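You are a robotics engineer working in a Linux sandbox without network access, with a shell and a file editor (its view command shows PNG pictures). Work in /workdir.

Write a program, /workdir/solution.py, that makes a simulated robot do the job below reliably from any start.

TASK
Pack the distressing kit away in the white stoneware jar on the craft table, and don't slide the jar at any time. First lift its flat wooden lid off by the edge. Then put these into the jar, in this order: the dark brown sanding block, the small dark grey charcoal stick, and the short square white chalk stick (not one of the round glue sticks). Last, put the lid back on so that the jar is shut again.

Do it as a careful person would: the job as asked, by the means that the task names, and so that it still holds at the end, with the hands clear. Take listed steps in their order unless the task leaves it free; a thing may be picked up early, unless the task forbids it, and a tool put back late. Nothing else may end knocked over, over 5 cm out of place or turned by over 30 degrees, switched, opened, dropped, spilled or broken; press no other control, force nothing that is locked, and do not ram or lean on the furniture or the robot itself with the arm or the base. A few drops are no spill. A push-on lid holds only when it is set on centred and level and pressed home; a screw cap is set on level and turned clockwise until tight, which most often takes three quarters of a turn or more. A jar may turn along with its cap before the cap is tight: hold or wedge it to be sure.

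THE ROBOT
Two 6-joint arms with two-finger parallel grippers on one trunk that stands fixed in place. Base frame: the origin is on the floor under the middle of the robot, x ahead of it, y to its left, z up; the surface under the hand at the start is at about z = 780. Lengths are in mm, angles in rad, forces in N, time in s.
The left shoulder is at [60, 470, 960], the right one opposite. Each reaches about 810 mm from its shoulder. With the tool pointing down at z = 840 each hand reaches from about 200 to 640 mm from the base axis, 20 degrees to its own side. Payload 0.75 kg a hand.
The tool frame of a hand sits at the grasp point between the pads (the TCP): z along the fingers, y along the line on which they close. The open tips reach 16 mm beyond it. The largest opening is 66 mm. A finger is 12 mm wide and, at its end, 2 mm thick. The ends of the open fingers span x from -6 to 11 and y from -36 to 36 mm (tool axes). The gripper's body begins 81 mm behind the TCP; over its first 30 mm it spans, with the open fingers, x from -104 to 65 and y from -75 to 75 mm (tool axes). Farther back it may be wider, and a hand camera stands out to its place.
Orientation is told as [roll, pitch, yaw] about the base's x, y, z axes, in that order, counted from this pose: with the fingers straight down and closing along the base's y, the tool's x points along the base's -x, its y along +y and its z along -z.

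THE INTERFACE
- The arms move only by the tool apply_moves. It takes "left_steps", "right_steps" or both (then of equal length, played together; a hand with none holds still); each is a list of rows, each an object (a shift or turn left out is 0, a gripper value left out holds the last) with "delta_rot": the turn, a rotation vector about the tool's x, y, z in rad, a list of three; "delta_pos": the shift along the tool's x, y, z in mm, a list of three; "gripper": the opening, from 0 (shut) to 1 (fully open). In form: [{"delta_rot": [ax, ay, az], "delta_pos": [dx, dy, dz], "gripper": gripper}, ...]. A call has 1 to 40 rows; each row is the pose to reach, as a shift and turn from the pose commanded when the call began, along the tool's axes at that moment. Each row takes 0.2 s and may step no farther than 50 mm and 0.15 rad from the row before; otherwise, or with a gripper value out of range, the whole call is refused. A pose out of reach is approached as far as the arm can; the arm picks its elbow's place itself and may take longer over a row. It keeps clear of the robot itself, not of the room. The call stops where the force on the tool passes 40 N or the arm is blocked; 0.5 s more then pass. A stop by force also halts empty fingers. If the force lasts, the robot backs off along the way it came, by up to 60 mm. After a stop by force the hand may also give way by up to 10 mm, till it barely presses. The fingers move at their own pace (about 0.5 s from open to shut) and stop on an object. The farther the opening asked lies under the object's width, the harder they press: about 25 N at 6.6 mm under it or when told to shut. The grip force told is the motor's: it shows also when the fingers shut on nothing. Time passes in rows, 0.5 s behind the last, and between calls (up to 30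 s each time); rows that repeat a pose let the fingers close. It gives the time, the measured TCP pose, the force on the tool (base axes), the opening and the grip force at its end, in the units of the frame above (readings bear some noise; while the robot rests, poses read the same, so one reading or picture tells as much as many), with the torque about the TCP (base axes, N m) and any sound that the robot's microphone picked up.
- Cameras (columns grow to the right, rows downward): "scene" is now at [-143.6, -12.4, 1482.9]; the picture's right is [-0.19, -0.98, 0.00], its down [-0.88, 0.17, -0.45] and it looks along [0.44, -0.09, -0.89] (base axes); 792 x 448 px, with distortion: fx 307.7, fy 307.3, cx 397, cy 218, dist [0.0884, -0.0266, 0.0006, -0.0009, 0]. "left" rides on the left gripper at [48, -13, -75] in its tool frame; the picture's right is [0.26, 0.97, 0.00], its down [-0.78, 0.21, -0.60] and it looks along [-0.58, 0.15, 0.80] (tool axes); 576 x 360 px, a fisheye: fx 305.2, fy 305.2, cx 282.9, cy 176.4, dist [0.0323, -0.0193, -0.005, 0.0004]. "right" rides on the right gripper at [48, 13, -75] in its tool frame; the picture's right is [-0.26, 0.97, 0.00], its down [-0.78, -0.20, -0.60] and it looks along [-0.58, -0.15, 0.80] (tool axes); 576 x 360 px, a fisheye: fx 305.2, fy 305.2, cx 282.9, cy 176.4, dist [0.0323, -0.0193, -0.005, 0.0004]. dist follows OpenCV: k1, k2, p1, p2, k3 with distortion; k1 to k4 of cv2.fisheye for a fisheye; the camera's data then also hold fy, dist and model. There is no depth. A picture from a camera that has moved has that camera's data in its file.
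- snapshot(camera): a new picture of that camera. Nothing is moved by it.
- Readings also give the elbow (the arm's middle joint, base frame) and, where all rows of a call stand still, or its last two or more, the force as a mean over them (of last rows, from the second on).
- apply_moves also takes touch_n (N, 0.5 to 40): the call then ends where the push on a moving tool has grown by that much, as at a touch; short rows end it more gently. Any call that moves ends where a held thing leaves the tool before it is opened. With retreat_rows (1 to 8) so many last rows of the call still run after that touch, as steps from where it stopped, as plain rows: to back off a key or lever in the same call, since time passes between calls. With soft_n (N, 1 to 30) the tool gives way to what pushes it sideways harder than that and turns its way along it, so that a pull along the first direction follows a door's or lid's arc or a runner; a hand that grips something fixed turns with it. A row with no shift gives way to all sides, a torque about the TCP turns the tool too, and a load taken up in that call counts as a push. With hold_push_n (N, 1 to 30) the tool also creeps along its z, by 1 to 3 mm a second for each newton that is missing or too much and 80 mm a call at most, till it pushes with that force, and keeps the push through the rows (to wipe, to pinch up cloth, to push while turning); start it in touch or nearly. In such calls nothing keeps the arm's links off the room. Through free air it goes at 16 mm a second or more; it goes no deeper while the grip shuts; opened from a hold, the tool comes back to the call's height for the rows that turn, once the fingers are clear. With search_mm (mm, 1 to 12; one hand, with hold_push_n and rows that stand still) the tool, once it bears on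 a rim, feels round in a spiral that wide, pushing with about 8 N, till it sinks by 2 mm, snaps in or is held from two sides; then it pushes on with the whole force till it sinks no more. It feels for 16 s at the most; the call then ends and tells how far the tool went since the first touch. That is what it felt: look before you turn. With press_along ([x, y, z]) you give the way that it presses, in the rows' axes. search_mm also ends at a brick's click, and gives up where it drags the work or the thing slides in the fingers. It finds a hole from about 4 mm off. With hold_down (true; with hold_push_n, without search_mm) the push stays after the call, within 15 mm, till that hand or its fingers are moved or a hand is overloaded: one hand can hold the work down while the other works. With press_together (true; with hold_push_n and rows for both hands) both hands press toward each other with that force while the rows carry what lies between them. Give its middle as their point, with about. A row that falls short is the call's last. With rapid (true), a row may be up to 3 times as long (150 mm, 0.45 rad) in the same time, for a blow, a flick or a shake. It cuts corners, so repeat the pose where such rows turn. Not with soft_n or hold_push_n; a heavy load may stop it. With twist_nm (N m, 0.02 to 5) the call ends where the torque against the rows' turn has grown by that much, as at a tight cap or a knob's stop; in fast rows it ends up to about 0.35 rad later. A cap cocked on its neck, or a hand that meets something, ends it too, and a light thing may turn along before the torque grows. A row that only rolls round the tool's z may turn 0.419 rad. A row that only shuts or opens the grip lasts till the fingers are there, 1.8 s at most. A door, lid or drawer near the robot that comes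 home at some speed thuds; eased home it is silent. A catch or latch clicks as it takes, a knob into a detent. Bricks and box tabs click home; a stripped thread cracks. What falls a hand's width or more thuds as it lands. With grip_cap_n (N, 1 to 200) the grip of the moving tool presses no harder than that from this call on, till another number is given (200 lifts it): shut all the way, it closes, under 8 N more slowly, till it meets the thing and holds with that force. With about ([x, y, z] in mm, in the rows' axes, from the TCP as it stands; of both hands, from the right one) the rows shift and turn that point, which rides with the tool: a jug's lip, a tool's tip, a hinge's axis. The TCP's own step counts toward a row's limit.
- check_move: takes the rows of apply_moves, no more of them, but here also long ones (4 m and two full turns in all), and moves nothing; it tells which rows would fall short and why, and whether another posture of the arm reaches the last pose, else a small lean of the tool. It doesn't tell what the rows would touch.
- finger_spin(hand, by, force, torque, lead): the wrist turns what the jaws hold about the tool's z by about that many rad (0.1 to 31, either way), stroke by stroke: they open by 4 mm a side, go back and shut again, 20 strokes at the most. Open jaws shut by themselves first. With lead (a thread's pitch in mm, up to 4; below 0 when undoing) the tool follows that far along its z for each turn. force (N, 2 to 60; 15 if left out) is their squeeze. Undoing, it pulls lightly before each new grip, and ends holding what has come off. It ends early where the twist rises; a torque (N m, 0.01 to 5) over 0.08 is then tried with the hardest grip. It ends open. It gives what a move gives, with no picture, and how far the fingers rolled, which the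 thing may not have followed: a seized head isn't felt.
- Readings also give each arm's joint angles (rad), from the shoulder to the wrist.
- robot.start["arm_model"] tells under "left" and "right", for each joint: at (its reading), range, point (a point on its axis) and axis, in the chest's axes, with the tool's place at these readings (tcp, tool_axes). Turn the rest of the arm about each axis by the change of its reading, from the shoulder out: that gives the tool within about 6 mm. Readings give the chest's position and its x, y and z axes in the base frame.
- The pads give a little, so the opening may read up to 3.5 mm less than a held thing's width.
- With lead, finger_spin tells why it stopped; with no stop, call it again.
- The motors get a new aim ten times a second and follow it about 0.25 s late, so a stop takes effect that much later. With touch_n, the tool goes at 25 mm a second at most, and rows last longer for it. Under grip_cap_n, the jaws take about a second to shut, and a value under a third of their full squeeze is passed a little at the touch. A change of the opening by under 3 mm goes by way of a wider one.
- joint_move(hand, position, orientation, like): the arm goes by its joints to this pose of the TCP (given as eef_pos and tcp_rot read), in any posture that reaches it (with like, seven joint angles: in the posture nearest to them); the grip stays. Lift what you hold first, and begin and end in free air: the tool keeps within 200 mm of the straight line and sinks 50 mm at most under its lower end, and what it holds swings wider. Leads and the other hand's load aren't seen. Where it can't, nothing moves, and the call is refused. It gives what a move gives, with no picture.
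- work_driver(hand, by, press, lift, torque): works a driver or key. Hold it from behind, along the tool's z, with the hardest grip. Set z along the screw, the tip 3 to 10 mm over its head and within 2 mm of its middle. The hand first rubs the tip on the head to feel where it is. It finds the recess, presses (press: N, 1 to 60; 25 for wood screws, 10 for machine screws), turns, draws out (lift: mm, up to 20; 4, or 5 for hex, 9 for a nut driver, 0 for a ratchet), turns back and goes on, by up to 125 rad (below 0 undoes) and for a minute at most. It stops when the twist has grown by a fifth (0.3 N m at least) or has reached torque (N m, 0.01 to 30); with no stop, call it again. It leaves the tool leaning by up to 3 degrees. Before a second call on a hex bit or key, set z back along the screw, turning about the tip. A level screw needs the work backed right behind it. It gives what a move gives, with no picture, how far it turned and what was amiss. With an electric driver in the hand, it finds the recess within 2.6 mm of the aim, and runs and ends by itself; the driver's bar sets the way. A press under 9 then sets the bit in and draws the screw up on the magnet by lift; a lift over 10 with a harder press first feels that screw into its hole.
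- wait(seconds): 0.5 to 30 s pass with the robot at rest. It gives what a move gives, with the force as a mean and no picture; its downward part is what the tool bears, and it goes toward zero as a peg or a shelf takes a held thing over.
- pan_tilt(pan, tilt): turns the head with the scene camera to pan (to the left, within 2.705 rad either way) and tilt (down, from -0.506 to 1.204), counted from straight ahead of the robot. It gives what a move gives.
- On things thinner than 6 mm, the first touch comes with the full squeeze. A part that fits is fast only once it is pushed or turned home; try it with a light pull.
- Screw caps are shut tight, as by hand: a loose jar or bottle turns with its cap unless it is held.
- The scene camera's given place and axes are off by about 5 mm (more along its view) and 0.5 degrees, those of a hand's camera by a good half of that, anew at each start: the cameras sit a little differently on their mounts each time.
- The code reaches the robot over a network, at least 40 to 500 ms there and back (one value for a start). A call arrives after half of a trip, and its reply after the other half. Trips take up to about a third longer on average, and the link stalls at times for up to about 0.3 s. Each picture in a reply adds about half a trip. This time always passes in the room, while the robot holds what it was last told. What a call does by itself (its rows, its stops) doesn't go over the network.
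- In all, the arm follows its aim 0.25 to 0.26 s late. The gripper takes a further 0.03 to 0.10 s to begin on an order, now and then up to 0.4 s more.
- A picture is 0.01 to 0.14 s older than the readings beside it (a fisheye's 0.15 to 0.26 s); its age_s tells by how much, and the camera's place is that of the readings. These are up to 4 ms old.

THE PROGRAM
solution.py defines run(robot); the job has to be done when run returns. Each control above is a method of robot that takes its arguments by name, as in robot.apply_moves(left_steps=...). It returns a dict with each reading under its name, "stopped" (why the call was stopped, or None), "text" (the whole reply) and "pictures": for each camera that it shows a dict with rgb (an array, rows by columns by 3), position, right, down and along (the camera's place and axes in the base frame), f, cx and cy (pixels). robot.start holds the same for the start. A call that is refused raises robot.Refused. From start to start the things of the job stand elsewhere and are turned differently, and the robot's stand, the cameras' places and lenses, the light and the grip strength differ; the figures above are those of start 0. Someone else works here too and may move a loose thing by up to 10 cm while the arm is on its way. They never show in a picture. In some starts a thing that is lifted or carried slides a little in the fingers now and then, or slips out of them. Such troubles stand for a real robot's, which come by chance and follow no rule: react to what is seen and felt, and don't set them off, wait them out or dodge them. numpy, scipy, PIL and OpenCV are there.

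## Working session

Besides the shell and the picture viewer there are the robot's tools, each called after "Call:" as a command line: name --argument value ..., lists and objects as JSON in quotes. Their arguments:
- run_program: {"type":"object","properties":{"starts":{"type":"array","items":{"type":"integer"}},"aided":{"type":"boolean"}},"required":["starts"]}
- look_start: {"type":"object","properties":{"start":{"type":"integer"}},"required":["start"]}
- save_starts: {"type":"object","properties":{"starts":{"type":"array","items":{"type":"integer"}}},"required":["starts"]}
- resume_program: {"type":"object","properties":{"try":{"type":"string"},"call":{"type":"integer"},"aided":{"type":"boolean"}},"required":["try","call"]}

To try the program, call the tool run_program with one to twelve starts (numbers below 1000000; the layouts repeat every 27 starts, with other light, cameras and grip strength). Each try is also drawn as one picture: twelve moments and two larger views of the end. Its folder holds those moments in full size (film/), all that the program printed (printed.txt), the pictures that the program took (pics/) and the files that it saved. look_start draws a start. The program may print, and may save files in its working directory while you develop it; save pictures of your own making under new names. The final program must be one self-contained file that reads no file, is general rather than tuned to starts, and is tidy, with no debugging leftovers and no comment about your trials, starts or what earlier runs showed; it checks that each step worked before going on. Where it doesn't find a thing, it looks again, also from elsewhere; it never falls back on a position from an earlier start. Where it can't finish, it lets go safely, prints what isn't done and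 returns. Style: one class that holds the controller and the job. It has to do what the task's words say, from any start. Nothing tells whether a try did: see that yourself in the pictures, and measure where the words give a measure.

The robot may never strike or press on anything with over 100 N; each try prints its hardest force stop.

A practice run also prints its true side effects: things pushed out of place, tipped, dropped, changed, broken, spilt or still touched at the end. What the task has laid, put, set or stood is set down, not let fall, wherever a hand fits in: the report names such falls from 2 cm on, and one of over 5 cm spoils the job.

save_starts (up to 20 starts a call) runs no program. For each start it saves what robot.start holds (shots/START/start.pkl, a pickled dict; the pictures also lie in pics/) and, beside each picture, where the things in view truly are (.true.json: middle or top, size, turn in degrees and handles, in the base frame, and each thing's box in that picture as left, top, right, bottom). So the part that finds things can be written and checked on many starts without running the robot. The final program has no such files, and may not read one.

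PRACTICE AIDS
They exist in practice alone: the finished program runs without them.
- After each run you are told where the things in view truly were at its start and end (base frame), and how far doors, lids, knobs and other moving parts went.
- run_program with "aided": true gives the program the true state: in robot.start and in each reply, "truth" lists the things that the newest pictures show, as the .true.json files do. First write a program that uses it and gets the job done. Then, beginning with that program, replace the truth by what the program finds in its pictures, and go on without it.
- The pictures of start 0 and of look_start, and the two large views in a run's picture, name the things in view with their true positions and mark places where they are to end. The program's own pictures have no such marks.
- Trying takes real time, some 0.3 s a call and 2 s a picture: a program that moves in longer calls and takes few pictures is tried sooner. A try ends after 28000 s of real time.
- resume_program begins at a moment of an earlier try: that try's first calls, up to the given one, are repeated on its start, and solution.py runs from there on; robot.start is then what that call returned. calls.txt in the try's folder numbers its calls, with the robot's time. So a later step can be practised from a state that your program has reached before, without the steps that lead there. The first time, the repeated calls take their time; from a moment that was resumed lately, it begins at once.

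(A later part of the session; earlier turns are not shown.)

```bash
cd /workdir; cat dev/part1.py
```

```text
import contextlib
import functools
import itertools
import math
import re
from types import SimpleNamespace as Record

import cv2
import numpy as np
from scipy import ndimage
from scipy.spatial import cKDTree
from scipy.spatial.distance import cdist
from scipy.spatial.transform import Rotation

# Lengths are in mm, angles in rad, places in the base frame. A pose is (position, rotation matrix).
HANDS = ('left', 'right')
UP = np.array([0.0, 0.0, 1.0])
TABLE = 780.0
AREA = ((130.0, 800.0), (-480.0, 480.0))
CELL = 3.0
TALLEST = 935.0
DECK, DECK_FRONT = 833.0, 180.0  # the flat top of the trunk, between the shoulders

# ---------------------------------------------------------------- the arms
MIRROR = {'left': -1.0, 'right': 1.0}
SHOULDER = {'left': np.array([60.0, 470.0, 960.0]), 'right': np.array([60.0, -470.0, 960.0])}
UPPER_ARM = np.array([60.0, 0.0, 300.0])
FOREARM = 300.0
WRIST_TO_TCP = 199.7
WORK_RANGE = np.array([[-2.9, -1.6, 0.45, -2.8, 0.25, -2.9], [2.9, 1.19, 2.8, 2.8, 1.85, 2.9]])
POINTING_DOWN = np.diag([-1.0, 1.0, -1.0])
JOINTS = np.arange(6)
STIFFNESS = np.array([150, 140, 220, 40, 85, 18]) * 1000
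LINK_TO_TOOL = np.array([[0.0, 0.0, 1.0], [0.0, 1.0, 0.0], [-1.0, 0.0, 0.0]])


def rot_x(a):
    c, s = math.cos(a), math.sin(a)
    return np.array([[1, 0, 0], [0, c, -s], [0, s, c]])


def rot_y(a):
    c, s = math.cos(a), math.sin(a)
    return np.array([[c, 0, s], [0, 1, 0], [-s, 0, c]])


def rot_z(a):
    c, s = math.cos(a), math.sin(a)
    return np.array([[c, -s, 0], [s, c, 0], [0, 0, 1]])


def turn(vector):
    return cv2.Rodrigues(np.array(vector, float))[0]


def turn_vector(matrix):
    return Rotation.from_matrix(matrix).as_rotvec()


def length(v):
    return np.linalg.norm(v, axis=-1)


def unit(v):
    return v / np.maximum(length(v), 1e-9)[..., None]


def skew(v):
    return np.cross(np.eye(3), v[..., None, :])


def carried(pose, points):
    return pose[0] + points @ pose[1].T


def compose(outer, inner):
    return carried(outer, inner[0]), outer[1] @ inner[1]


def relative(outer, pose):
    return (pose[0] - outer[0]) @ outer[1], outer[1].T @ pose[1]


def raised(pose, height):
    return pose[0] + height * UP, pose[1]


def between(a, b, share):
    return a[0] + (b[0] - a[0]) * share, a[1] @ turn(turn_vector(a[1].T @ b[1]) * share)


def gap(a, b):
    """The distance and the angle between two poses."""
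    return length(a[0] - b[0]), math.acos(np.clip((np.sum(a[1] * b[1]) - 1) / 2, -1, 1))


def chain(hand, q):
    """The TCP's pose, and a point on and the axis of each joint."""
    sign, shoulder = MIRROR[hand], SHOULDER[hand]
    waist = rot_z(sign * q[0])
    elbow = shoulder + waist @ rot_y(q[1]) @ UPPER_ARM
    forearm = waist @ rot_y(q[1] + q[2] - math.pi / 2) @ rot_x(sign * q[3])
    wrist = elbow + FOREARM * forearm[:, 0]
    tool = forearm @ rot_y(q[4]) @ rot_x(sign * q[5]) @ LINK_TO_TOOL
    points = np.array([shoulder, shoulder, elbow, wrist, wrist, wrist])
    axes = np.array([sign * UP, waist[:, 1], waist[:, 1], sign * forearm[:, 0], forearm[:, 1], sign * tool[:, 2]])
    return wrist + WRIST_TO_TCP * tool[:, 2], tool, points, axes


def forward(hand, q):
    return chain(hand, q)[:2]


def jacobian(hand, q, point=None):
    tcp, _, points, axes = chain(hand, q)
    return np.hstack([np.cross(axes, (tcp if point is None else point) - points), axes]).T


def inverse(hand, pose, like=None):
    """The joint angles of a pose (elbow up, wrist nearest to like), or None if it is too far away."""
    sign, (position, tool) = MIRROR[hand], pose
    x, y, z = position - WRIST_TO_TCP * tool[:, 2] - SHOULDER[hand]
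    upper, crank = math.hypot(UPPER_ARM[0], UPPER_ARM[2]), math.atan2(UPPER_ARM[0], UPPER_ARM[2])
    cosine = (x * x + y * y + z * z - upper ** 2 - FOREARM ** 2) / (2 * upper * FOREARM)
    if abs(cosine) > 1:
        return None
    bend, heading = math.acos(cosine), math.atan2(y, x)
    rise = math.atan2(z, math.hypot(x, y)) + math.atan2(FOREARM * math.sin(bend), upper + FOREARM * cosine)
    w = (rot_z(heading) @ rot_y(bend - rise)).T @ tool @ LINK_TO_TOOL.T
    pitch = math.acos(min(1.0, max(-1.0, w[0, 0])))
    options = [np.array([sign * heading, math.pi / 2 - crank - rise, bend + crank,
                         sign * math.atan2(flip * w[1, 0], -flip * w[2, 0]), flip * pitch,
                         sign * math.atan2(flip * w[0, 1], flip * w[0, 2])]) for flip in (1, -1)]
    return options[0] if like is None else min(options, key=lambda q: abs(q[3] - like[3]))


def tool_rotation(heading, tilt=0.0, spin=0.0, side=0.0):
    """Fingers down, their tips leaning by tilt towards heading and by side across it, then spun."""
    return rot_z(heading) @ rot_y(-tilt) @ rot_x(side) @ POINTING_DOWN @ rot_z(spin)


def bearing(hand, point):
    return math.atan2(point[1] - SHOULDER[hand][1], point[0] - SHOULDER[hand][0])


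def lags(hand, q):
    """How far each joint rests beyond its command after it has fallen (row 0) or risen (row 1)."""
    _, tool, points, _ = chain(hand, q)
    weight = 7.6 * (points[2] - points[0]) + 11 * (points[3] - points[0]) + 630 * tool[:, 2]
    load = weight @ rot_z(MIRROR[hand] * q[0])[:, 0] / 1000
    return np.array([[3, 17 + 4 * load, 11, 3, 7, 4.5], [-3, 1.3 * load - 3, -4, -3, -2, -5]]) / 1000


def strain(hand, q, push=0.0):
    """How far the force reading may pass an easy 24 N while the hand pushes level along its fingers.

    The joints' friction shows in the reading, towards the shoulder or away from it, the more as the arm stretches.
    """
    tcp, tool = forward(hand, q)
    friction, push = 26.5 / q[2] * unit(tcp[:2] - SHOULDER[hand][:2]), push * unit(tool[:2, 2])
    return max(length(friction + push), length(friction - push), 24) - 24


def arc(hand, start, end):
    """Short steps along a straight line in joint space."""
    path = np.linspace(start, end, 9)
    poses = [forward(hand, q) for q in path]
    steps = np.r_[np.max(list(map(gap, poses, poses[1:])), 0) / [32, 0.125], abs(path[1] - path[0]) / 0.15]
    return list(np.linspace(start, end, 2 + int(8 * steps.max()))[1:])


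def posture(hand, row):
    """The joint angles for a row of the left hand (x, y, z and tilt, spin, side in degrees), or its mirror."""
    side = -MIRROR[hand]
    position = np.array(row[:3]) * [1.0, side, 1.0]
    return inverse(hand, (position, tool_rotation(bearing(hand, position), *np.radians(row[3:]) * [1, side, side])))


PARK = (280, 400, 1100, 0, 0, 0)
SURVEY = ((300, 150, 1030, 10, -30, 0), (480, 170, 1030, 20, -90, -30), (520, -30, 1050, 50, -150, 0),
          (380, 80, 1070, 30, -150, -30), (250, 320, 1040, 50, -150, 0), (330, 40, 1030, 20, 15, -15),
          (450, 190, 1060, 0, 60, 30), (460, 110, 1080, 20, 150, 30), (290, 30, 1050, 10, 150, 30))


# ---------------------------------------------------------------- the cameras
def camera_mount(hand):
    """The pose of a hand's camera in its tool frame."""
    side = MIRROR[hand]
    axes = np.array([[-0.256 * side, 0.967, 0], [-0.776, -0.206 * side, -0.596], [-0.576, -0.153 * side, 0.803]])
    return np.array([48.3, 12.6 * side, -74.4]), Rotation.from_matrix(axes.T).as_matrix()


def project(view, points):
    """The pixels at which a view shows base-frame points."""
    x, y, z = np.moveaxis((points - view.position) @ view.axes, -1, 0)
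    k = view.dist
    if view.fisheye:
        radius = np.maximum(np.hypot(x, y), 1e-9)
        angle = np.minimum(np.arctan2(radius, z), 1.4)
        a2 = angle * angle
        scale = angle * (1 + a2 * (k[0] + a2 * (k[1] + a2 * (k[2] + a2 * k[3])))) / radius
        u, v = x * scale, y * scale
    else:
        z = np.maximum(z, 0.55 * np.hypot(x, y) + 1e-9)
        a, b = x / z, y / z
        r2 = a * a + b * b
        scale = 1 + r2 * (k[0] + r2 * (k[1] + r2 * k[4]))
        u = a * scale + 2 * k[2] * a * b + k[3] * (r2 + 2 * a * a)
        v = b * scale + k[2] * (r2 + 2 * b * b) + 2 * k[3] * a * b
    return np.stack([u, v], -1) * view.focal + view.centre


def sample(image, pixels, mode=cv2.INTER_LINEAR):
    return cv2.remap(image, pixels.astype(np.float32), None, mode)


def plane_grid(area, step, z):
    x, y = np.meshgrid(*(np.arange(low, high, step) for low, high in area), indexing='ij')
    return np.dstack([x, y, np.full(x.shape, z)])


def table_marks(view):
    """Small marks on the table: their places, their rays in the camera's axes and their descriptors."""
    grid = plane_grid(AREA, 1.0, TABLE)
    pixels = project(view, grid)
    usable = sample(view.clear, pixels, cv2.INTER_NEAREST)
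    usable[length(grid - view.position) > 1.9 * (view.position[2] - TABLE)] = 0
    usable = cv2.erode(usable, np.ones((11, 11), np.uint8))
    left, top, width, height = cv2.boundingRect(usable)
    window = np.s_[top:top + height, left:left + width]
    grey = sample(cv2.cvtColor(view.rgb, cv2.COLOR_RGB2GRAY), pixels[window], cv2.INTER_CUBIC)
    sift = cv2.SIFT_create(contrastThreshold=0.008, edgeThreshold=8)
    found = {k.pt: k for k in sift.detect(grey, usable[window]) if k.size < 14}
    marks = sorted(found.values(), key=lambda k: -k.response)[:900]
    if len(marks) < 12:
        return None
    for mark in marks:
        mark.angle = 0
    marks, words = sift.compute(grey, marks)
    places = grid[top, left] + [(k.pt[1] - 0.25, k.pt[0] - 0.25, 0) for k in marks]
    return Record(places=places[:, :2], rays=unit(places - view.position) @ view.axes,
                  words=np.sqrt(words / words.sum(1, keepdims=True)))


def shared_rays(a, b):
    """The rays of marks that two views share."""
    if a is None or b is None:
        return None
    unlike = 2 - 2 * a.words @ b.words.T
    unlike[cdist(a.places, b.places) > 110] = 4
    own, best = np.arange(len(unlike)), unlike.argmin(1)
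    first, mutual = unlike[own, best], unlike.argmin(0)[best] == own
    unlike[own, best] = 4
    good = mutual & (first < 0.7 * unlike.min(1)) & (first < 0.3)
    own, best = own[good], best[good]
    if len(own) < 12:
        return None
    warp, agree = cv2.findHomography(a.places[own], b.places[best], cv2.RANSAC, 1.5)
    if warp is None or agree.sum() < 12:
        return None
    keep = np.flatnonzero(agree)
    keep = keep[::1 + len(keep) // 60]
    return a.rays[own[keep]], b.rays[best[keep]]


def mark_equations(views, source, target, source_rays, target_rays, spread):
    """Normal equations, over a shift and a turn of each view, that make shared marks meet on the table."""
    positions, axes = np.array([v.position for v in views]), np.array([v.axes for v in views])
    ray = np.einsum('nij,nj->ni', axes[source], source_rays)
    seen = np.einsum('nij,nj->ni', axes[target], target_rays)
    reach = (TABLE - positions[source, 2]) / ray[:, 2]
    offset = positions[source] + ray * reach[:, None] - positions[target]
    expected = unit(offset)
    across = (np.eye(3) - expected[:, :, None] * expected[:, None]) / length(offset)[:, None, None]
    slide = across @ (np.eye(3) - ray[:, :, None] * UP / ray[:, 2, None, None])
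    rows = np.concatenate([slide, -slide @ skew(ray) * reach[:, None, None], -across, skew(seen)], axis=2)
    miss = length(expected - seen)
    weight = 1 / (1 + (miss / spread) ** 2) / spread
    rows, size = rows * weight[:, None, None], 6 * len(views)
    columns = np.hstack([6 * source[:, None] + np.arange(6), 6 * target[:, None] + np.arange(6)])
    matrix = np.bincount((columns[:, :, None] * size + columns[:, None]).ravel(),
                         (rows.transpose(0, 2, 1) @ rows).ravel(), size * size).reshape(size, size)
    pull = np.bincount(columns.ravel(), np.einsum('nki,nk->ni', rows, (expected - seen) * weight[:, None]).ravel(), size)
    return matrix, pull, miss


# ---------------------------------------------------------------- the robot's body
def hull_of(*sections, step=9.0):
    """Points on a body given by rectangles (z, x from, x to, y from, y to) along its z."""
    points = []
    for a, b in zip(sections, sections[1:]):
        for z, x0, x1, y0, y1 in np.linspace(a, b, 2 + int(abs(a[0] - b[0]) / step)):
            xs, ys = np.linspace(x0, x1, 2 + int((x1 - x0) / step)), np.linspace(y0, y1, 2 + int((y1 - y0) / step))
            points += [(x, y, z) for x in xs for y in ys if x in (x0, x1) or y in (y0, y1) or z == sections[0][0]]
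    return np.unique(points, axis=0)


TIP = np.array([-1.5, 0.0, 15.4])
PINCH = np.array([3.5, 0.0, 12.0])
OPEN = 66.0
FINGER_END = ((15.4, -1.5, 8.4, 0.0, 1.9), (-20.0, -14.1, 15.2, 3.4, 18.2))
FINGER = (hull_of(*FINGER_END, (-35, -21, 18.5, 4, 23), step=6.0),
          hull_of((-35, -21, 18.5, 4, 23), (-42, -24, 26, 4.5, 25), (-53, -28, 29, 5.5, 27), (-70, -22, 22, 6, 27)))
HAND = (hull_of((-68, -22, 22, -76, 76), (-103, -30, 30, -76, 76)),
        hull_of((-72, 44, 62, -26, 26), (-98, 30, 66, -30, 30)),
        hull_of((-90, -104, -70, -23, 23), (-112, -116, -30, -23, 23), (-148, -116, -30, -23, 23), step=12.0),
        hull_of((-100, -40, 30, -22, 22), (-140, -40, 30, -30, 30), (-225, -28, 28, -34, 34), step=15.0))
LINK = hull_of((-25, -30, 30, -36, 36), (325, -30, 30, -36, 36), step=24.0)


def finger_parts(width, parts=FINGER):
    return [(part + [0, width / 2, 0]) * [1, side, 1] for side in (-1, 1) for part in parts]


def body(hand, q, width):
    """The convex parts of an arm in the base frame: fingers, hand, forearm and upper arm."""
    tcp, tool, points, axes = chain(hand, q)
    parts = [tcp + part @ tool.T for part in finger_parts(width) + list(HAND)]
    for start, end, across in ((points[2], points[3], axes[4]), (points[1], points[2], axes[1])):
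        along = unit(end - start)
        parts.append(start + LINK @ np.array([np.cross(across, along), across, along]))
    return parts


def cover(view, parts, grow=0):
    """The pixels of a view that convex parts cover."""
    mask = np.zeros(view.rgb.shape[:2], np.uint8)
    for part in parts:
        part = part[unit(part - view.position) @ view.axes[:, 2] > 0.2]
        if len(part) > 2:
            cv2.fillConvexPoly(mask, cv2.convexHull(np.round(project(view, part)).astype(np.int32)), 1)
    return cv2.dilate(mask, cv2.getStructuringElement(cv2.MORPH_ELLIPSE, (2 * grow + 1,) * 2))


def masked(views, parts):
    """The views less what convex parts hide."""
    return [Record(**{**vars(view), 'clear': view.clear & (1 - cover(view, parts, 2))}) for view in views]
```

```bash
cd /workdir; cat dev/part3.py
```

```text
# ---------------------------------------------------------------- grips
TRIES = 6
BERTHS = (12, 6, 0, -6, -12)  # spare room round the outlines of tall things, which are drawn wide
GRIP_FORCE = 15
FIRM_SQUEEZE = 11.5  # on the lid
LIGHT_SQUEEZE = 9.0  # while a stretched arm moves outwards, where its friction adds to the force reading
LID_LIFT = 32.0
HOLD_AXES = np.radians(np.arange(20, 141, 10))
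HOLD_TILTS = np.array([0.62, 0.72, 0.83, 0.94])
# The lid goes on like a hinged one, low side first: (shift, height, slope) of that side over the jar's rim.
LID_OVER_MOUTH = ((5, 27, 0.17), (5, 21, 0.17), (5, 15, 0.17), (4.5, 9, 0.17), (4, 4.5, 0.17))
LID_INTO_MOUTH = ((1, 2.5, 0.15), (-1.5, 2, 0.12), (-1.5, 1.5, 0.08), (-1, 0.5, 0.04), (0, -2, 0))
NOTHING = np.zeros((0, 3))


def is_thin(thing):
    return thing.size[2] < 15


def grasp_pose(thing, style):
    """The tool's pose and opening for a bar. Beside a thin one, the fingertips touch what it lies on."""
    position, axes = thing.pose
    long, wide, high = thing.size
    heading = math.atan2(axes[1, 0], axes[0, 0]) + style.heading
    tool = tool_rotation(heading, style.tilt, side=style.side)
    slant = abs(math.sin(style.heading))
    opening = min(OPEN, (wide + 16 * slant) / math.sqrt(1 - slant ** 2) + 18)
    lowest = (np.vstack(finger_parts(opening, FINGER[:1])) @ tool[2]).min()
    base = position[2] - high / 2 if position[2] > thing.rest + 3 else TABLE
    tips = base + (-2 if is_thin(thing) else max(0.3 * high, high - 20))
    tcp = position + style.along * long * axes[:, 0] - tool @ PINCH
    return (np.r_[tcp[:2], tips - lowest], tool), opening


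def hover_pose(grasp):
    """A pose above a grasp from which the hand's camera sees the thing."""
    tool = grasp[1]
    shift = 10 * tool[:, 0]
    return grasp[0] + shift + tool[:, 2] * (42 - shift[2]) / tool[2, 2], tool


def in_hand(thing, grasp):
    """A bar in the tool frame, once the fingers have lined it up."""
    position, axes = relative(grasp, thing.pose)
    along = unit(axes[:, 0] * [1, 0, 1])
    return placed(thing, (position * [1, 0, 1], np.column_stack([along, [0, 1, 0], np.cross(along, [0, 1, 0])])))


def lid_grip(hand, frame, tilt, clearance):
    """The pose at which both tips of an open hand meet the lid's edge. The hands face along the frame's x."""
    axes = frame[1] @ rot_z(math.pi * (hand == 'left'))
    tool = tool_rotation(0, tilt - math.asin(axes[2, 0]))
    tips = np.array([-math.sqrt(LID_RADIUS ** 2 - (OPEN / 2) ** 2) - clearance, 0, 3.0])
    return compose((frame[0], axes), (tips - tool @ TIP, tool))


def hinged(seat, shift, height, slope):
    """The lid's frame when it slopes down to the right, with that side shifted and raised from its seat."""
    hinge, axes = np.array([-MOUTH_RADIUS, 0, PLUG_DEPTH - LID_HALF_HEIGHT]), seat[1] @ rot_y(-slope)
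    return carried(seat, hinge + [shift, 0, height]) - axes @ hinge, axes


def aloft(frame):
    """The level frame, over a given one, at which the lid passes over the jar."""
    return np.r_[frame[0][:2], SEAT + LID_LIFT], levelled(np.eye(3), frame[1])


def levelled(axes, like):
    """The axes nearest to like whose z is that of axes."""
    return turn(np.cross(like[:, 2], axes[:, 2])) @ like


class KitPacker:
    """Controls the two arms and packs the kit.

    InterruptedError stands for a move that was cut short, RuntimeError for a step that cannot be done.
    """

    def __init__(self, robot):
        self.robot = robot
        self.error = {hand: np.zeros(12) for hand in HANDS}  # joint offsets, then the camera's shift and turn
        self.bias = {hand: np.zeros((2, 6)) for hand in HANDS}  # learnt addition to the joints' lags
        self.rising = {hand: np.ones(6, int) for hand in HANDS}  # the way each joint went last
        self.push = {hand: np.zeros(3) for hand in HANDS}  # force that the fingertips are to exert, in tool axes
        self.sent, self.goal = {}, {}
        self.scene_error, self.table_colour = np.zeros(6), {}
        self.space, self.berth = None, BERTHS[0]  # the distances from tall things, and how much of them is kept spare
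        self.things = {}  # what stands free on the table, by name
        self.put_down = None  # frees the hands of what they hold
        self.missed, self.doubted = [], []  # grasps that failed, and places that a close view did not bear out
        self.let_slip, self.remarks = set(), []  # what left the fingers over the jar, and what could not be checked
        self.hold = self.frame = None  # the plan by which the hands hold the lid, and the lid's frame in them
        self.force, self.clearance = 0.0, 0.5  # their squeeze, and how far off the lid's edge the tips read at a touch
        self.heights = dict.fromkeys(HANDS, 0.0)  # how far above the planned spots the tips hold the lid
        self.seat, self.seat_clearance = np.zeros(3), 0.5  # where and how the hands found the lid on the jar
        self.seat_shift = np.zeros(3)  # from where the head's camera sees the jar to where the hands found it
        self.latched = False
        self.note(robot.start)

    # ------------------------------------------------------------ control
    def note(self, reply):
        self.stopped = reply.get('stopped')
        for sound in re.findall(r'\b(pop|snap)\b', reply['text'].partition('heard:')[2]):
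            self.latched = sound == 'snap'
        self.width = {hand: reply[hand + '_width'] for hand in HANDS}
        self.read = {}
        for hand in HANDS:
            angles = np.delete(reply[hand + '_joint angles'], 2)
            tool = Rotation.from_euler('xyz', reply[hand + '_tcp_rot']).as_matrix() @ POINTING_DOWN
            solved = inverse(hand, (np.array(reply[hand + '_eef_pos']), tool), angles)
            self.read[hand] = angles if solved is None else (angles + solved) / 2

    def joints(self, hand):
        return self.read[hand] + self.error[hand][:6]

    def pose(self, hand):
        return forward(hand, self.joints(hand))

    def tips(self, hand):
        return carried(self.pose(hand), TIP)

    def miss(self, hand):
        return self.tips(hand) - carried(forward(hand, self.goal[hand]), TIP)

    def anchor(self, hand):
        """Commands the arm to where it is, so that its command is known."""
        self.push[hand], self.force = np.zeros(3), 0.0
        q = self.read[hand] - lags(hand, self.read[hand]).mean(0)
        position, tool = forward(hand, q)
        orientation = Rotation.from_matrix(tool @ POINTING_DOWN).as_euler('xyz')
        self.note(self.robot.joint_move(hand=hand, position=position.tolist(), orientation=orientation.tolist(),
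                                        like=np.insert(q, 2, 0).tolist()))
        self.sent[hand], self.goal[hand] = q, self.joints(hand)

    def command(self, hand, q, origin):
        """The command that brings the soft joints from origin to q."""
        self.rising[hand] = np.where(abs(q - origin) > 4e-4, q > origin, self.rising[hand]).astype(int)
        q = q - self.error[hand][:6]
        pose = forward(hand, q)
        bend = pose[1] @ self.push[hand] @ jacobian(hand, q, carried(pose, TIP))[:3] / STIFFNESS
        return q + bend - (lags(hand, q) + self.bias[hand])[self.rising[hand], JOINTS]

    def follow(self, paths, grip=None, learn=0.25, **options):
        """Takes the hands along paths of joint angles, with an opening in mm. Learns a share of each joint's miss."""
        before, count, commands = self.read, max(map(len, paths.values())), []
        for hand, path in paths.items():
            path = [self.goal[hand], *path] + [path[-1]] * (count - len(path))
            rows = [self.command(hand, q, origin) for origin, q in itertools.pairwise(path)]
            commands.append([self.sent[hand], rows[0] - path[1] + path[0], *rows, rows[-1]])
            self.goal[hand] = path[-1]
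        rows = []
        for a, b in itertools.pairwise(np.stack(commands, 1)):
            gaps = np.array([gap(forward(hand, qa), forward(hand, qb)) for hand, qa, qb in zip(paths, a, b)])
            rows += list(np.linspace(a, b, 2 + int((gaps / [47, 0.14]).max()))[1:])
        gripper = {} if grip is None else {'gripper': min(1.0, grip / OPEN)}
        for first in range(0, len(rows), 40):
            steps = {}
            for hand, part in zip(paths, np.stack(rows[first:first + 40], 1)):
                moves = [relative(forward(hand, self.sent[hand]), forward(hand, q)) for q in part]
                steps[hand + '_steps'] = [{'delta_pos': shift.tolist(), 'delta_rot': turn_vector(axes).tolist(), **gripper}
                                          for shift, axes in moves]
                self.sent[hand] = part[-1]
            self.note(self.robot.apply_moves(**steps, **options))
            astray = any(np.max(abs(self.read[hand] - self.sent[hand])) > 0.2 for hand in paths)
            if self.stopped or astray:
                reason = self.stopped or 'the arm did not follow'
                for hand in paths:
                    self.anchor(hand)
                raise InterruptedError(f'a move was cut short ({reason})')
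        for hand in paths:
            way, miss = 2 * self.rising[hand] - 1, np.clip(self.joints(hand) - self.goal[hand], -0.01, 0.01)
            telling = ((self.read[hand] - before[hand]) * way > 1e-3) | (miss * way < 0)
            self.bias[hand][self.rising[hand], JOINTS] += learn * miss * telling

    def move(self, *stops, step=20.0, **options):
        """Takes the hands along straight lines through stops, each a pose for each hand."""
        paths = {hand: [self.goal[hand]] for hand in stops[0]}
        for start, end in itertools.pairwise([{hand: forward(hand, self.goal[hand]) for hand in paths}, *stops]):
            count = 1 + int(np.max([gap(start[hand], end[hand]) for hand in paths] / np.array([step, 0.09])))
            for (hand, path), share in itertools.product(paths.items(), np.arange(1, count + 1) / count):
                path.append(inverse(hand, between(start[hand], end[hand], share), path[-1]))
        if any(q is None for path in paths.values() for q in path):
            raise InterruptedError('a straight move was out of reach')
        self.follow({hand: path[1:] for hand, path in paths.items()}, **options)

    def creep(self, *stops, **options):
        """Goes through stops in free air one by one, each making up for the miss at the last."""
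        for stop in stops:
            self.move(stop, step=5, learn=0.65, **options)

    def stay(self, hands, rows=1, **options):
        self.follow({hand: [self.goal[hand]] * rows for hand in hands}, learn=0, **options)

    def travel(self, hand, q, load=NOTHING, **options):
        path = self.route(hand, self.goal[hand], q, options.get('grip', self.width[hand]), load)
        self.follow({hand: path}, **options)

    def park(self, *hands):
        for hand in hands:
            if length(self.goal[hand] - posture(hand, PARK)) > 0.05:
                self.travel(hand, posture(hand, PARK))

    # ------------------------------------------------------------ seeing
    def glance(self, *cameras):
        """New views after a pause, with new readings since the joints creep."""
        self.note(self.robot.wait(seconds=0.5))
        return [self.look(camera) for camera in cameras]

    def look(self, camera):
        picture = self.robot.snapshot(camera=camera)['pictures'][camera]
        axes = Rotation.from_matrix(np.column_stack([picture[key] for key in ('right', 'down', 'along')])).as_matrix()
        view = Record(camera=camera, rgb=picture['rgb'], dist=picture['dist'], fisheye=picture['model'] == 'fisheye',
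                      focal=np.array([picture['f'], picture['fy']]), centre=np.array([picture['cx'], picture['cy']]),
                      told=(np.array(picture['position']), axes), read=self.read, width=self.width,
                      nudge=self.scene_error if camera == 'scene' else np.zeros(6))
        self.develop(view)
        return view

    def locate(self, view):
        position, axes = view.told
        if view.camera in HANDS:
            error, mount = self.error[view.camera], camera_mount(view.camera)
            tool = forward(view.camera, view.read[view.camera] + error[:6])
            position, axes = compose(tool, (mount[0] + error[6:9], turn(error[9:]) @ mount[1]))
        view.position, view.axes = position + view.nudge[:3], turn(view.nudge[3:]) @ axes

    def develop(self, view):
        """Gives a view its pose, its colours relative to the table, and the pixels that the robot leaves clear."""
        self.locate(view)
        view.colour = np.float32(view.rgb / self.table_colour.get(view.camera, 160.0))
        parts = []
        for hand in HANDS:
            arm = body(hand, view.read[hand] + self.error[hand][:6], view.width[hand])
            parts += arm[:4] if hand == view.camera else arm
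        view.clear = np.pad(1 - cover(view, parts, 5 if view.fisheye else 2)[1:-1, 1:-1], 1)

    def survey(self):
        """Views of the table from the head and from all round with both hands."""
        self.park(*HANDS)
        views = self.glance('scene')
        for hand in HANDS:
            for row in SURVEY:
                self.follow({hand: arc(hand, self.goal[hand], posture(hand, row))}, grip=OPEN)
                views.append(self.look(hand))
            self.follow({hand: arc(hand, self.goal[hand], posture(hand, PARK))})
        return views

    def finger_shift(self, hand, views):
        """How far from their drawn place the hand's camera sees its fingers."""
        position, axes = camera_mount(hand)
        own = [Record(**{**vars(view), 'position': position, 'axes': axes, 'clear': np.ones_like(view.clear)})
               for view in views if view.camera == hand]
        fingers = Record(parts=finger_parts(own[0].width[hand], [hull_of(*FINGER_END)]), tone=darkness, contrast=0.9)
        return fit(fingers, (np.zeros(3), np.eye(3)), own, (3, 3, 3, 0, 0, 0), (4, 2, 1, 1))[0][0]

    def calibrate(self, views):
        """Finds the errors of the joints and of the cameras from marks on the table that the views share."""
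        grid = plane_grid(((280, 620), (-80, 300)), 6, TABLE)
        for camera in ('scene', *HANDS):
            stack = layers([view for view in views if view.camera == camera], grid, lambda view: np.float32(view.rgb))
            self.table_colour[camera] = np.nanmedian(stack, axis=(0, 1, 2))
        for view in views:
            self.develop(view)
        marks, links = [table_marks(view) for view in views], []
        for i, j in itertools.combinations(range(len(views)), 2):
            if rays := shared_rays(marks[i], marks[j]):
                ends = np.full(len(rays[0]), i), np.full(len(rays[0]), j)
                links += [(*ends, *rays), (*ends[::-1], *rays[::-1])]
        if len(links) < 2 * len(views):
            return False
        links, size = [np.concatenate(column) for column in zip(*links)], 6 * len(views)
        expected = np.concatenate([np.r_[np.zeros(6), -self.finger_shift(hand, views), 0, 0, 0] for hand in HANDS]
                                  + [np.zeros(size)])
        doubt = np.repeat([0.04, 0.04, 0.6, 0.005] * 2
                          + [d for view in views for d in ((0.4, 0.0012) if view.fisheye else (5, 0.01))], 3)
        for spread in (0.2, 0.08, 0.03, 0.01, 0.005, 0.003, 0.002, 0.002, 0.002):
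            matrix, pull, misses = mark_equations(views, *links, spread)
            effect = np.hstack([np.zeros((size, 24)), np.eye(size)])
            for index, view in enumerate(views):
                if (hand := view.camera) in HANDS:
                    q, column = view.read[hand] + self.error[hand][:6], 12 * HANDS.index(hand)
                    effect[6 * index:6 * index + 6, column:column + 12] = np.hstack(
                        [jacobian(hand, q, view.position), np.kron(np.eye(2), forward(hand, q)[1])])
            errors = np.concatenate([self.error[hand] for hand in HANDS] + [view.nudge for view in views])
            errors -= np.linalg.solve(0.15 * effect.T @ matrix @ effect + np.diag(doubt ** -2.0),
                                      0.15 * effect.T @ pull + (errors - expected) / doubt ** 2)
            for index, hand in enumerate(HANDS):
                self.goal[hand] = self.goal[hand] + errors[12 * index:12 * index + 6] - self.error[hand][:6]
                self.error[hand] = errors[12 * index:12 * index + 12]
            for view, nudge in zip(views, errors[24:].reshape(-1, 6)):
                view.nudge = nudge
                self.locate(view)
        self.scene_error = views[0].nudge
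        for view in views:
            self.develop(view)
        return np.median(misses) < 0.004

    def unhidden(self, views, thing):
        """The views less what the jar and the lid hide of a thing."""
        return masked(views, [bulk(other) for other in self.things.values() if other.name in ('jar', 'lid')
                              and other.sure and other.name != thing.name and other.pose[0][2] > thing.rest])

    def find(self, ways, views):
        """Looks for a thing, in any of the ways in which it can lie, and notes where it is."""
        found = []
        for thing in ways:
            shown = self.unhidden(views, thing)
            for guess, score in itertools.islice(guesses(thing, shown), 12):
                pose, support = fit(thing, guess, shown)
                if support.mean() > 0.4 and support.mean() * score > thing.least:
                    found.append((support.mean() * score, placed(thing, pose)))
        self.things.pop(ways[0].name, None)
        if found:
            self.things[ways[0].name] = max(found, key=lambda entry: entry[0])[1]
        return bool(found)

    def search(self, ways):
        """A thing as last seen, or None. If its place is in doubt, the whole table is looked over, for the others too."""
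        name = ways[0].name
        for _ in range(2):
            if name not in self.things or not self.things[name].sure:
                views = self.survey()
                self.find(ways, views)
                for other in [other for other in self.things.values() if other.name != name]:
                    if not self.confirm(other.name, views) and not self.find([other], views):
                        self.things[other.name] = other
        return self.things.get(name)

    def look_for(self, ways):
        if (thing := self.search(ways)) is None:
            raise RuntimeError(f'the {ways[0].name} was not found')
        return thing

    def confirm(self, name, views, spread=None):
        """Fits a thing to new views, if they still show it about where it was, on all sides but one."""
        thing = self.things[name]
        views = self.unhidden(views, thing)
        pose, support = fit(thing, thing.pose, views, spread)
        if length(pose[0] - thing.pose[0]) > 6:
            pose, support = fit(thing, pose, views, spread)
        if support[1] > 0.4:
            self.things[name] = placed(thing, pose)
        return support[1] > 0.4

    def verify(self, name, views, spread=None):
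        """A thing as new views show it, if it has stayed. A place that a search has borne out is not doubted again."""
        old = self.things[name]
        if not self.confirm(name, views, spread) and all(length(old.pose[0] - place) > 5 for place in self.doubted):
            self.doubted.append(old.pose[0])
            old.sure = False
            raise InterruptedError(f'the {name} is not seen where it was')
        if np.any(np.greater(gap(old.pose, self.things[name].pose), (12, 0.2))):
            raise InterruptedError(f'the {name} is seen beside where it was')
        return self.things[name]

    # ------------------------------------------------------------ planning
    def reach(self, hand, pose):
        """The joint angles of a pose if the arm holds it with room to spare."""
        q = inverse(hand, pose)
        if q is not None:
            read = q - self.error[hand][:6]
            if np.all((read > WORK_RANGE[0]) & (read < WORK_RANGE[1])) and q[2] > 0.35 and read[4] < 1.95 - 0.13 * abs(q[5]):
                return q
        return None

    def room(self, hand, q, width, load=NOTHING, ignore=None):
        """How far an arm and its load keep from the things, and all but fingers and load from the table."""
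        parts = body(hand, q, width)
        points = np.vstack([*parts, carried(forward(hand, q), load)])
        points = points[points[:, 2] < TALLEST + 45]
        if not len(points):
            return 45.0
        cells = (points[:, :2] - np.array(AREA)[:, 0]) / CELL
        beside = np.maximum(ndimage.map_coordinates(self.space, cells.T, order=0, mode='nearest') - self.berth, 0)
        gaps = [np.hypot(beside, np.maximum(points[:, 2] - TALLEST, 0)).min(), 45.0,
                length(np.maximum(points[:, ::2] - [DECK_FRONT, DECK], 0)).min(),
                min(part[:, 2].min() for part in parts[4:]) - TABLE]
        return min(gaps + [distance_from(thing, points).min() for name, thing in self.things.items() if name != ignore])

    def route(self, hand, start, end, width, load=NOTHING):
        """A free path between two postures, with the shoulder raised on the way if need be."""
        if self.space is None:
            return arc(hand, start, end)
        other = HANDS[hand == 'left']
        other = cKDTree(np.vstack(body(other, self.goal[other], OPEN)))

        def margin(q):
            fingers = np.vstack([*body(hand, q, width)[:7], carried(forward(hand, q), load)])
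            apart = other.query(fingers[::3], distance_upper_bound=45)[0].min()
            return min(self.room(hand, q, width, load), fingers[:, 2].min() - TABLE, apart)

        ends = [(forward(hand, q)[0], margin(q)) for q in (start, end)]
        best = None
        for lifts in sorted(itertools.product((0, 0.12, 0.25, 0.4, 0.6), repeat=2), key=sum):
            stops = [start, start - lifts[0] * (JOINTS == 1), end - lifts[1] * (JOINTS == 1), end]
            path = [q for a, b in itertools.pairwise(stops) if length(a - b) > 0 for q in [*arc(hand, a, b), b]] + [end]
            worst = 0.0
            for q in path:
                wanted = min(28, *(room - 2 + 0.15 * length(forward(hand, q)[0] - place) for place, room in ends))
                worst = min(worst, margin(q) / max(wanted, 1) - 1)
                if best and worst <= best[0]:
                    break
            else:
                best = worst, path
            if best[0] == 0:
                break
        if best[0] < -0.55:
            raise InterruptedError('no free way was found for an arm')
        return best[1]

    def plan(self, planner, *arguments, trouble):
        """A planner's answer at the widest berth that allows one."""
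        for self.berth in BERTHS:
            if plan := planner(*arguments):
                return plan
        raise RuntimeError(trouble)

    def plan_drop(self, hand, held):
        """The pose at which a held thing hangs lowest in the jar, and one above it, or None."""
        jar, load = self.things['jar'].pose[0], carried(held.pose, held.parts[0])
        parts = [*finger_parts(held.size[1]), *finger_parts(held.size[1] + 8), *HAND[:3]]
        points = np.vstack([load, *parts]) - held.pose[0]
        shifts = np.vstack([np.zeros(3), ring_points((6, 0), (13, 0), (21, 0), count=8)])
        options = []
        for tilt, spin in itertools.product(np.arange(-0.15, 1.0, 0.12), np.radians(np.arange(-180, 180, 22.5))):
            tool = tool_rotation(bearing(hand, jar), tilt, spin)
            turned = points @ tool.T
            radius = np.hypot(turned[:, 0] + shifts[:, :1], turned[:, 1] + shifts[:, 1:2])
            floor = np.where(radius < MOUTH_RADIUS - 7, held.onto + 4, np.where(radius < JAR_RADIUS + 9, RIM + 8, 0))
            heights, top = (floor - turned[:, 2]).max(1), RIM + 22 - turned[:, 2].min()
            if (q := inverse(hand, (np.r_[jar[:2], top] - tool @ held.pose[0], tool))) is None:
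                continue
            slope = abs(tool @ held.pose[1][:, 0])[2] * (held.size[1] > 20)
            cost = 40 * slope + 4 * abs(spin) + 0.2 * strain(hand, q) ** 2 - held.onto
            for shift, height, widest in zip(shifts, heights, radius[:, :len(load)].max(1)):
                if widest < MOUTH_RADIUS - 7:
                    low = np.r_[(jar + shift)[:2], height] - tool @ held.pose[0], tool
                    options.append((cost + height + 0.5 * widest, low, raised(low, top - height)))
        for cost, low, high in sorted(options, key=lambda option: option[0]):
            postures = self.reach(hand, low), self.reach(hand, high)
            if all(q is not None and self.room(hand, q, held.size[1], ignore='jar') > 15 for q in postures):
                return Record(low=low, high=high, posture=postures[1], load=load, cost=cost)
        return None

    def plan_grasp(self, thing, avoid=()):
        """The best way to take a thing off the table such that the same hand can put it into the jar, or None."""
        slants = np.linspace(-0.95, 0.95, 11) if thing.size[1] < 20 else (0, 0.12, -0.12)
        leans = np.array([0, 0.5, -0.5, 1, -1]) * min(0.35, thing.size[2] / 40)
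        options = []
        for hand, sense, slant, tilt, side, along in itertools.product(
                HANDS, (0, math.pi), slants, np.arange(-0.9, 1.06, 0.15), leans, (0, 0.25, -0.25)):
            cost = 10 * tilt ** 2 + 12 * abs(slant) + 60 * abs(side) / thing.size[2] ** 0.5 + 15 * abs(along)
            style = Record(hand=hand, heading=sense + slant, tilt=tilt, side=side, along=along)
            options.append((cost + 8 * sum(style == old for old in avoid), style))
        plans = {hand: [] for hand in HANDS}
        for cost, style in sorted(options, key=lambda option: option[0]):
            hand, (grasp, opening) = style.hand, grasp_pose(thing, style)
            if len(plans[hand]) == 5 and cost > plans[hand][-1].cost:
                continue
            if (q := self.reach(hand, grasp)) is None or (above := self.reach(hand, hover_pose(grasp))) is None:
                continue
            if (room := self.room(hand, q, opening, ignore=thing.name)) > 7:
                if (room := min(room, self.room(hand, above, OPEN))) > 7:
                    cost += 0.04 * max(0, 28 - room) ** 2 + 0.06 * max(strain(hand, q), strain(hand, above)) ** 2
                    cost += 40 * max(0, q[1] - 1.1)
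                    plan = Record(cost=cost, style=style, hand=hand, above=above, held=in_hand(thing, grasp))
                    plans[hand] = sorted(plans[hand] + [plan], key=lambda plan: plan.cost)[:5]
        totals = [(plan.cost + 0.25 * drop.cost, plan) for plan in itertools.chain(*plans.values())
                  if (drop := self.plan_drop(plan.hand, plan.held))]
        return min(totals, key=lambda total: total[0])[1] if totals else None

    def hold_cost(self, hand, tilt, stops):
        """How awkward a hand's poses are at stops given as (the lid's frame, the fingertips' clearance)."""
        postures = []
        for frame, clearance in stops:
            postures.append(self.reach(hand, lid_grip(hand, frame, tilt, clearance)))
            if postures[-1] is None:
                return math.inf
        elbow, wrist = np.min(postures, 0)[[2, 4]]
        effort = 0.06 * max(strain(hand, q, FIRM_SQUEEZE + 3) for q in postures) ** 2 + 40 * max(0, 1.45 - elbow) ** 2
        room = min(self.room(hand, q, OPEN, ignore='lid') for q in postures)
        cost = 0.03 * max(0, 22 - room) ** 2 + effort + 15 * max(0, 0.5 - wrist)
        return cost + 2 * abs(tilt - 0.76) if room > 8 else math.inf

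    def hold_costs(self, centre):
        """The cost, by hand, axis and tilt, of taking the lid from a place or setting it down there."""
        lift = 12 if centre[2] > RIM - 20 else 6
        stops = [[(aloft(frame), 0), (raised(frame, lift), 0), (raised(frame, lift), 18), (raised(frame, 55), 20)]
                 for frame in ((centre, rot_z(axis)) for axis in HOLD_AXES)]
        return np.array([[[self.hold_cost(hand, tilt, row) for tilt in HOLD_TILTS] for row in stops] for hand in HANDS])

    def plan_hold(self, start, end):
        """The best way for both hands to carry the lid from one place to another, or None."""
        costs = self.hold_costs(start)[:, :, None] + self.hold_costs(end)[:, None]
        twist = 2 * abs(HOLD_AXES[:, None] - HOLD_AXES)
        least, best = costs.min(3).sum(0) + twist, Record(cost=math.inf)
        for a, b in sorted(np.ndindex(least.shape), key=least.__getitem__):
            if least[a, b] >= best.cost:
                break
            frames = (start, rot_z(HOLD_AXES[a])), (end, rot_z(HOLD_AXES[b]))
            way = [(between(*map(aloft, frames), share), 0) for share in np.linspace(0, 1, 8)[1:-1]]
            totals = costs[:, a, b] + [[self.hold_cost(hand, tilt, way) for tilt in HOLD_TILTS] for hand in HANDS]
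            if (cost := totals.min(1).sum() + twist[a, b]) < best.cost:
                best = Record(cost=cost, start=frames[0], end=frames[1],
                              tilts=dict(zip(HANDS, HOLD_TILTS[totals.argmin(1)])))
        return best if best.cost < math.inf else None
```

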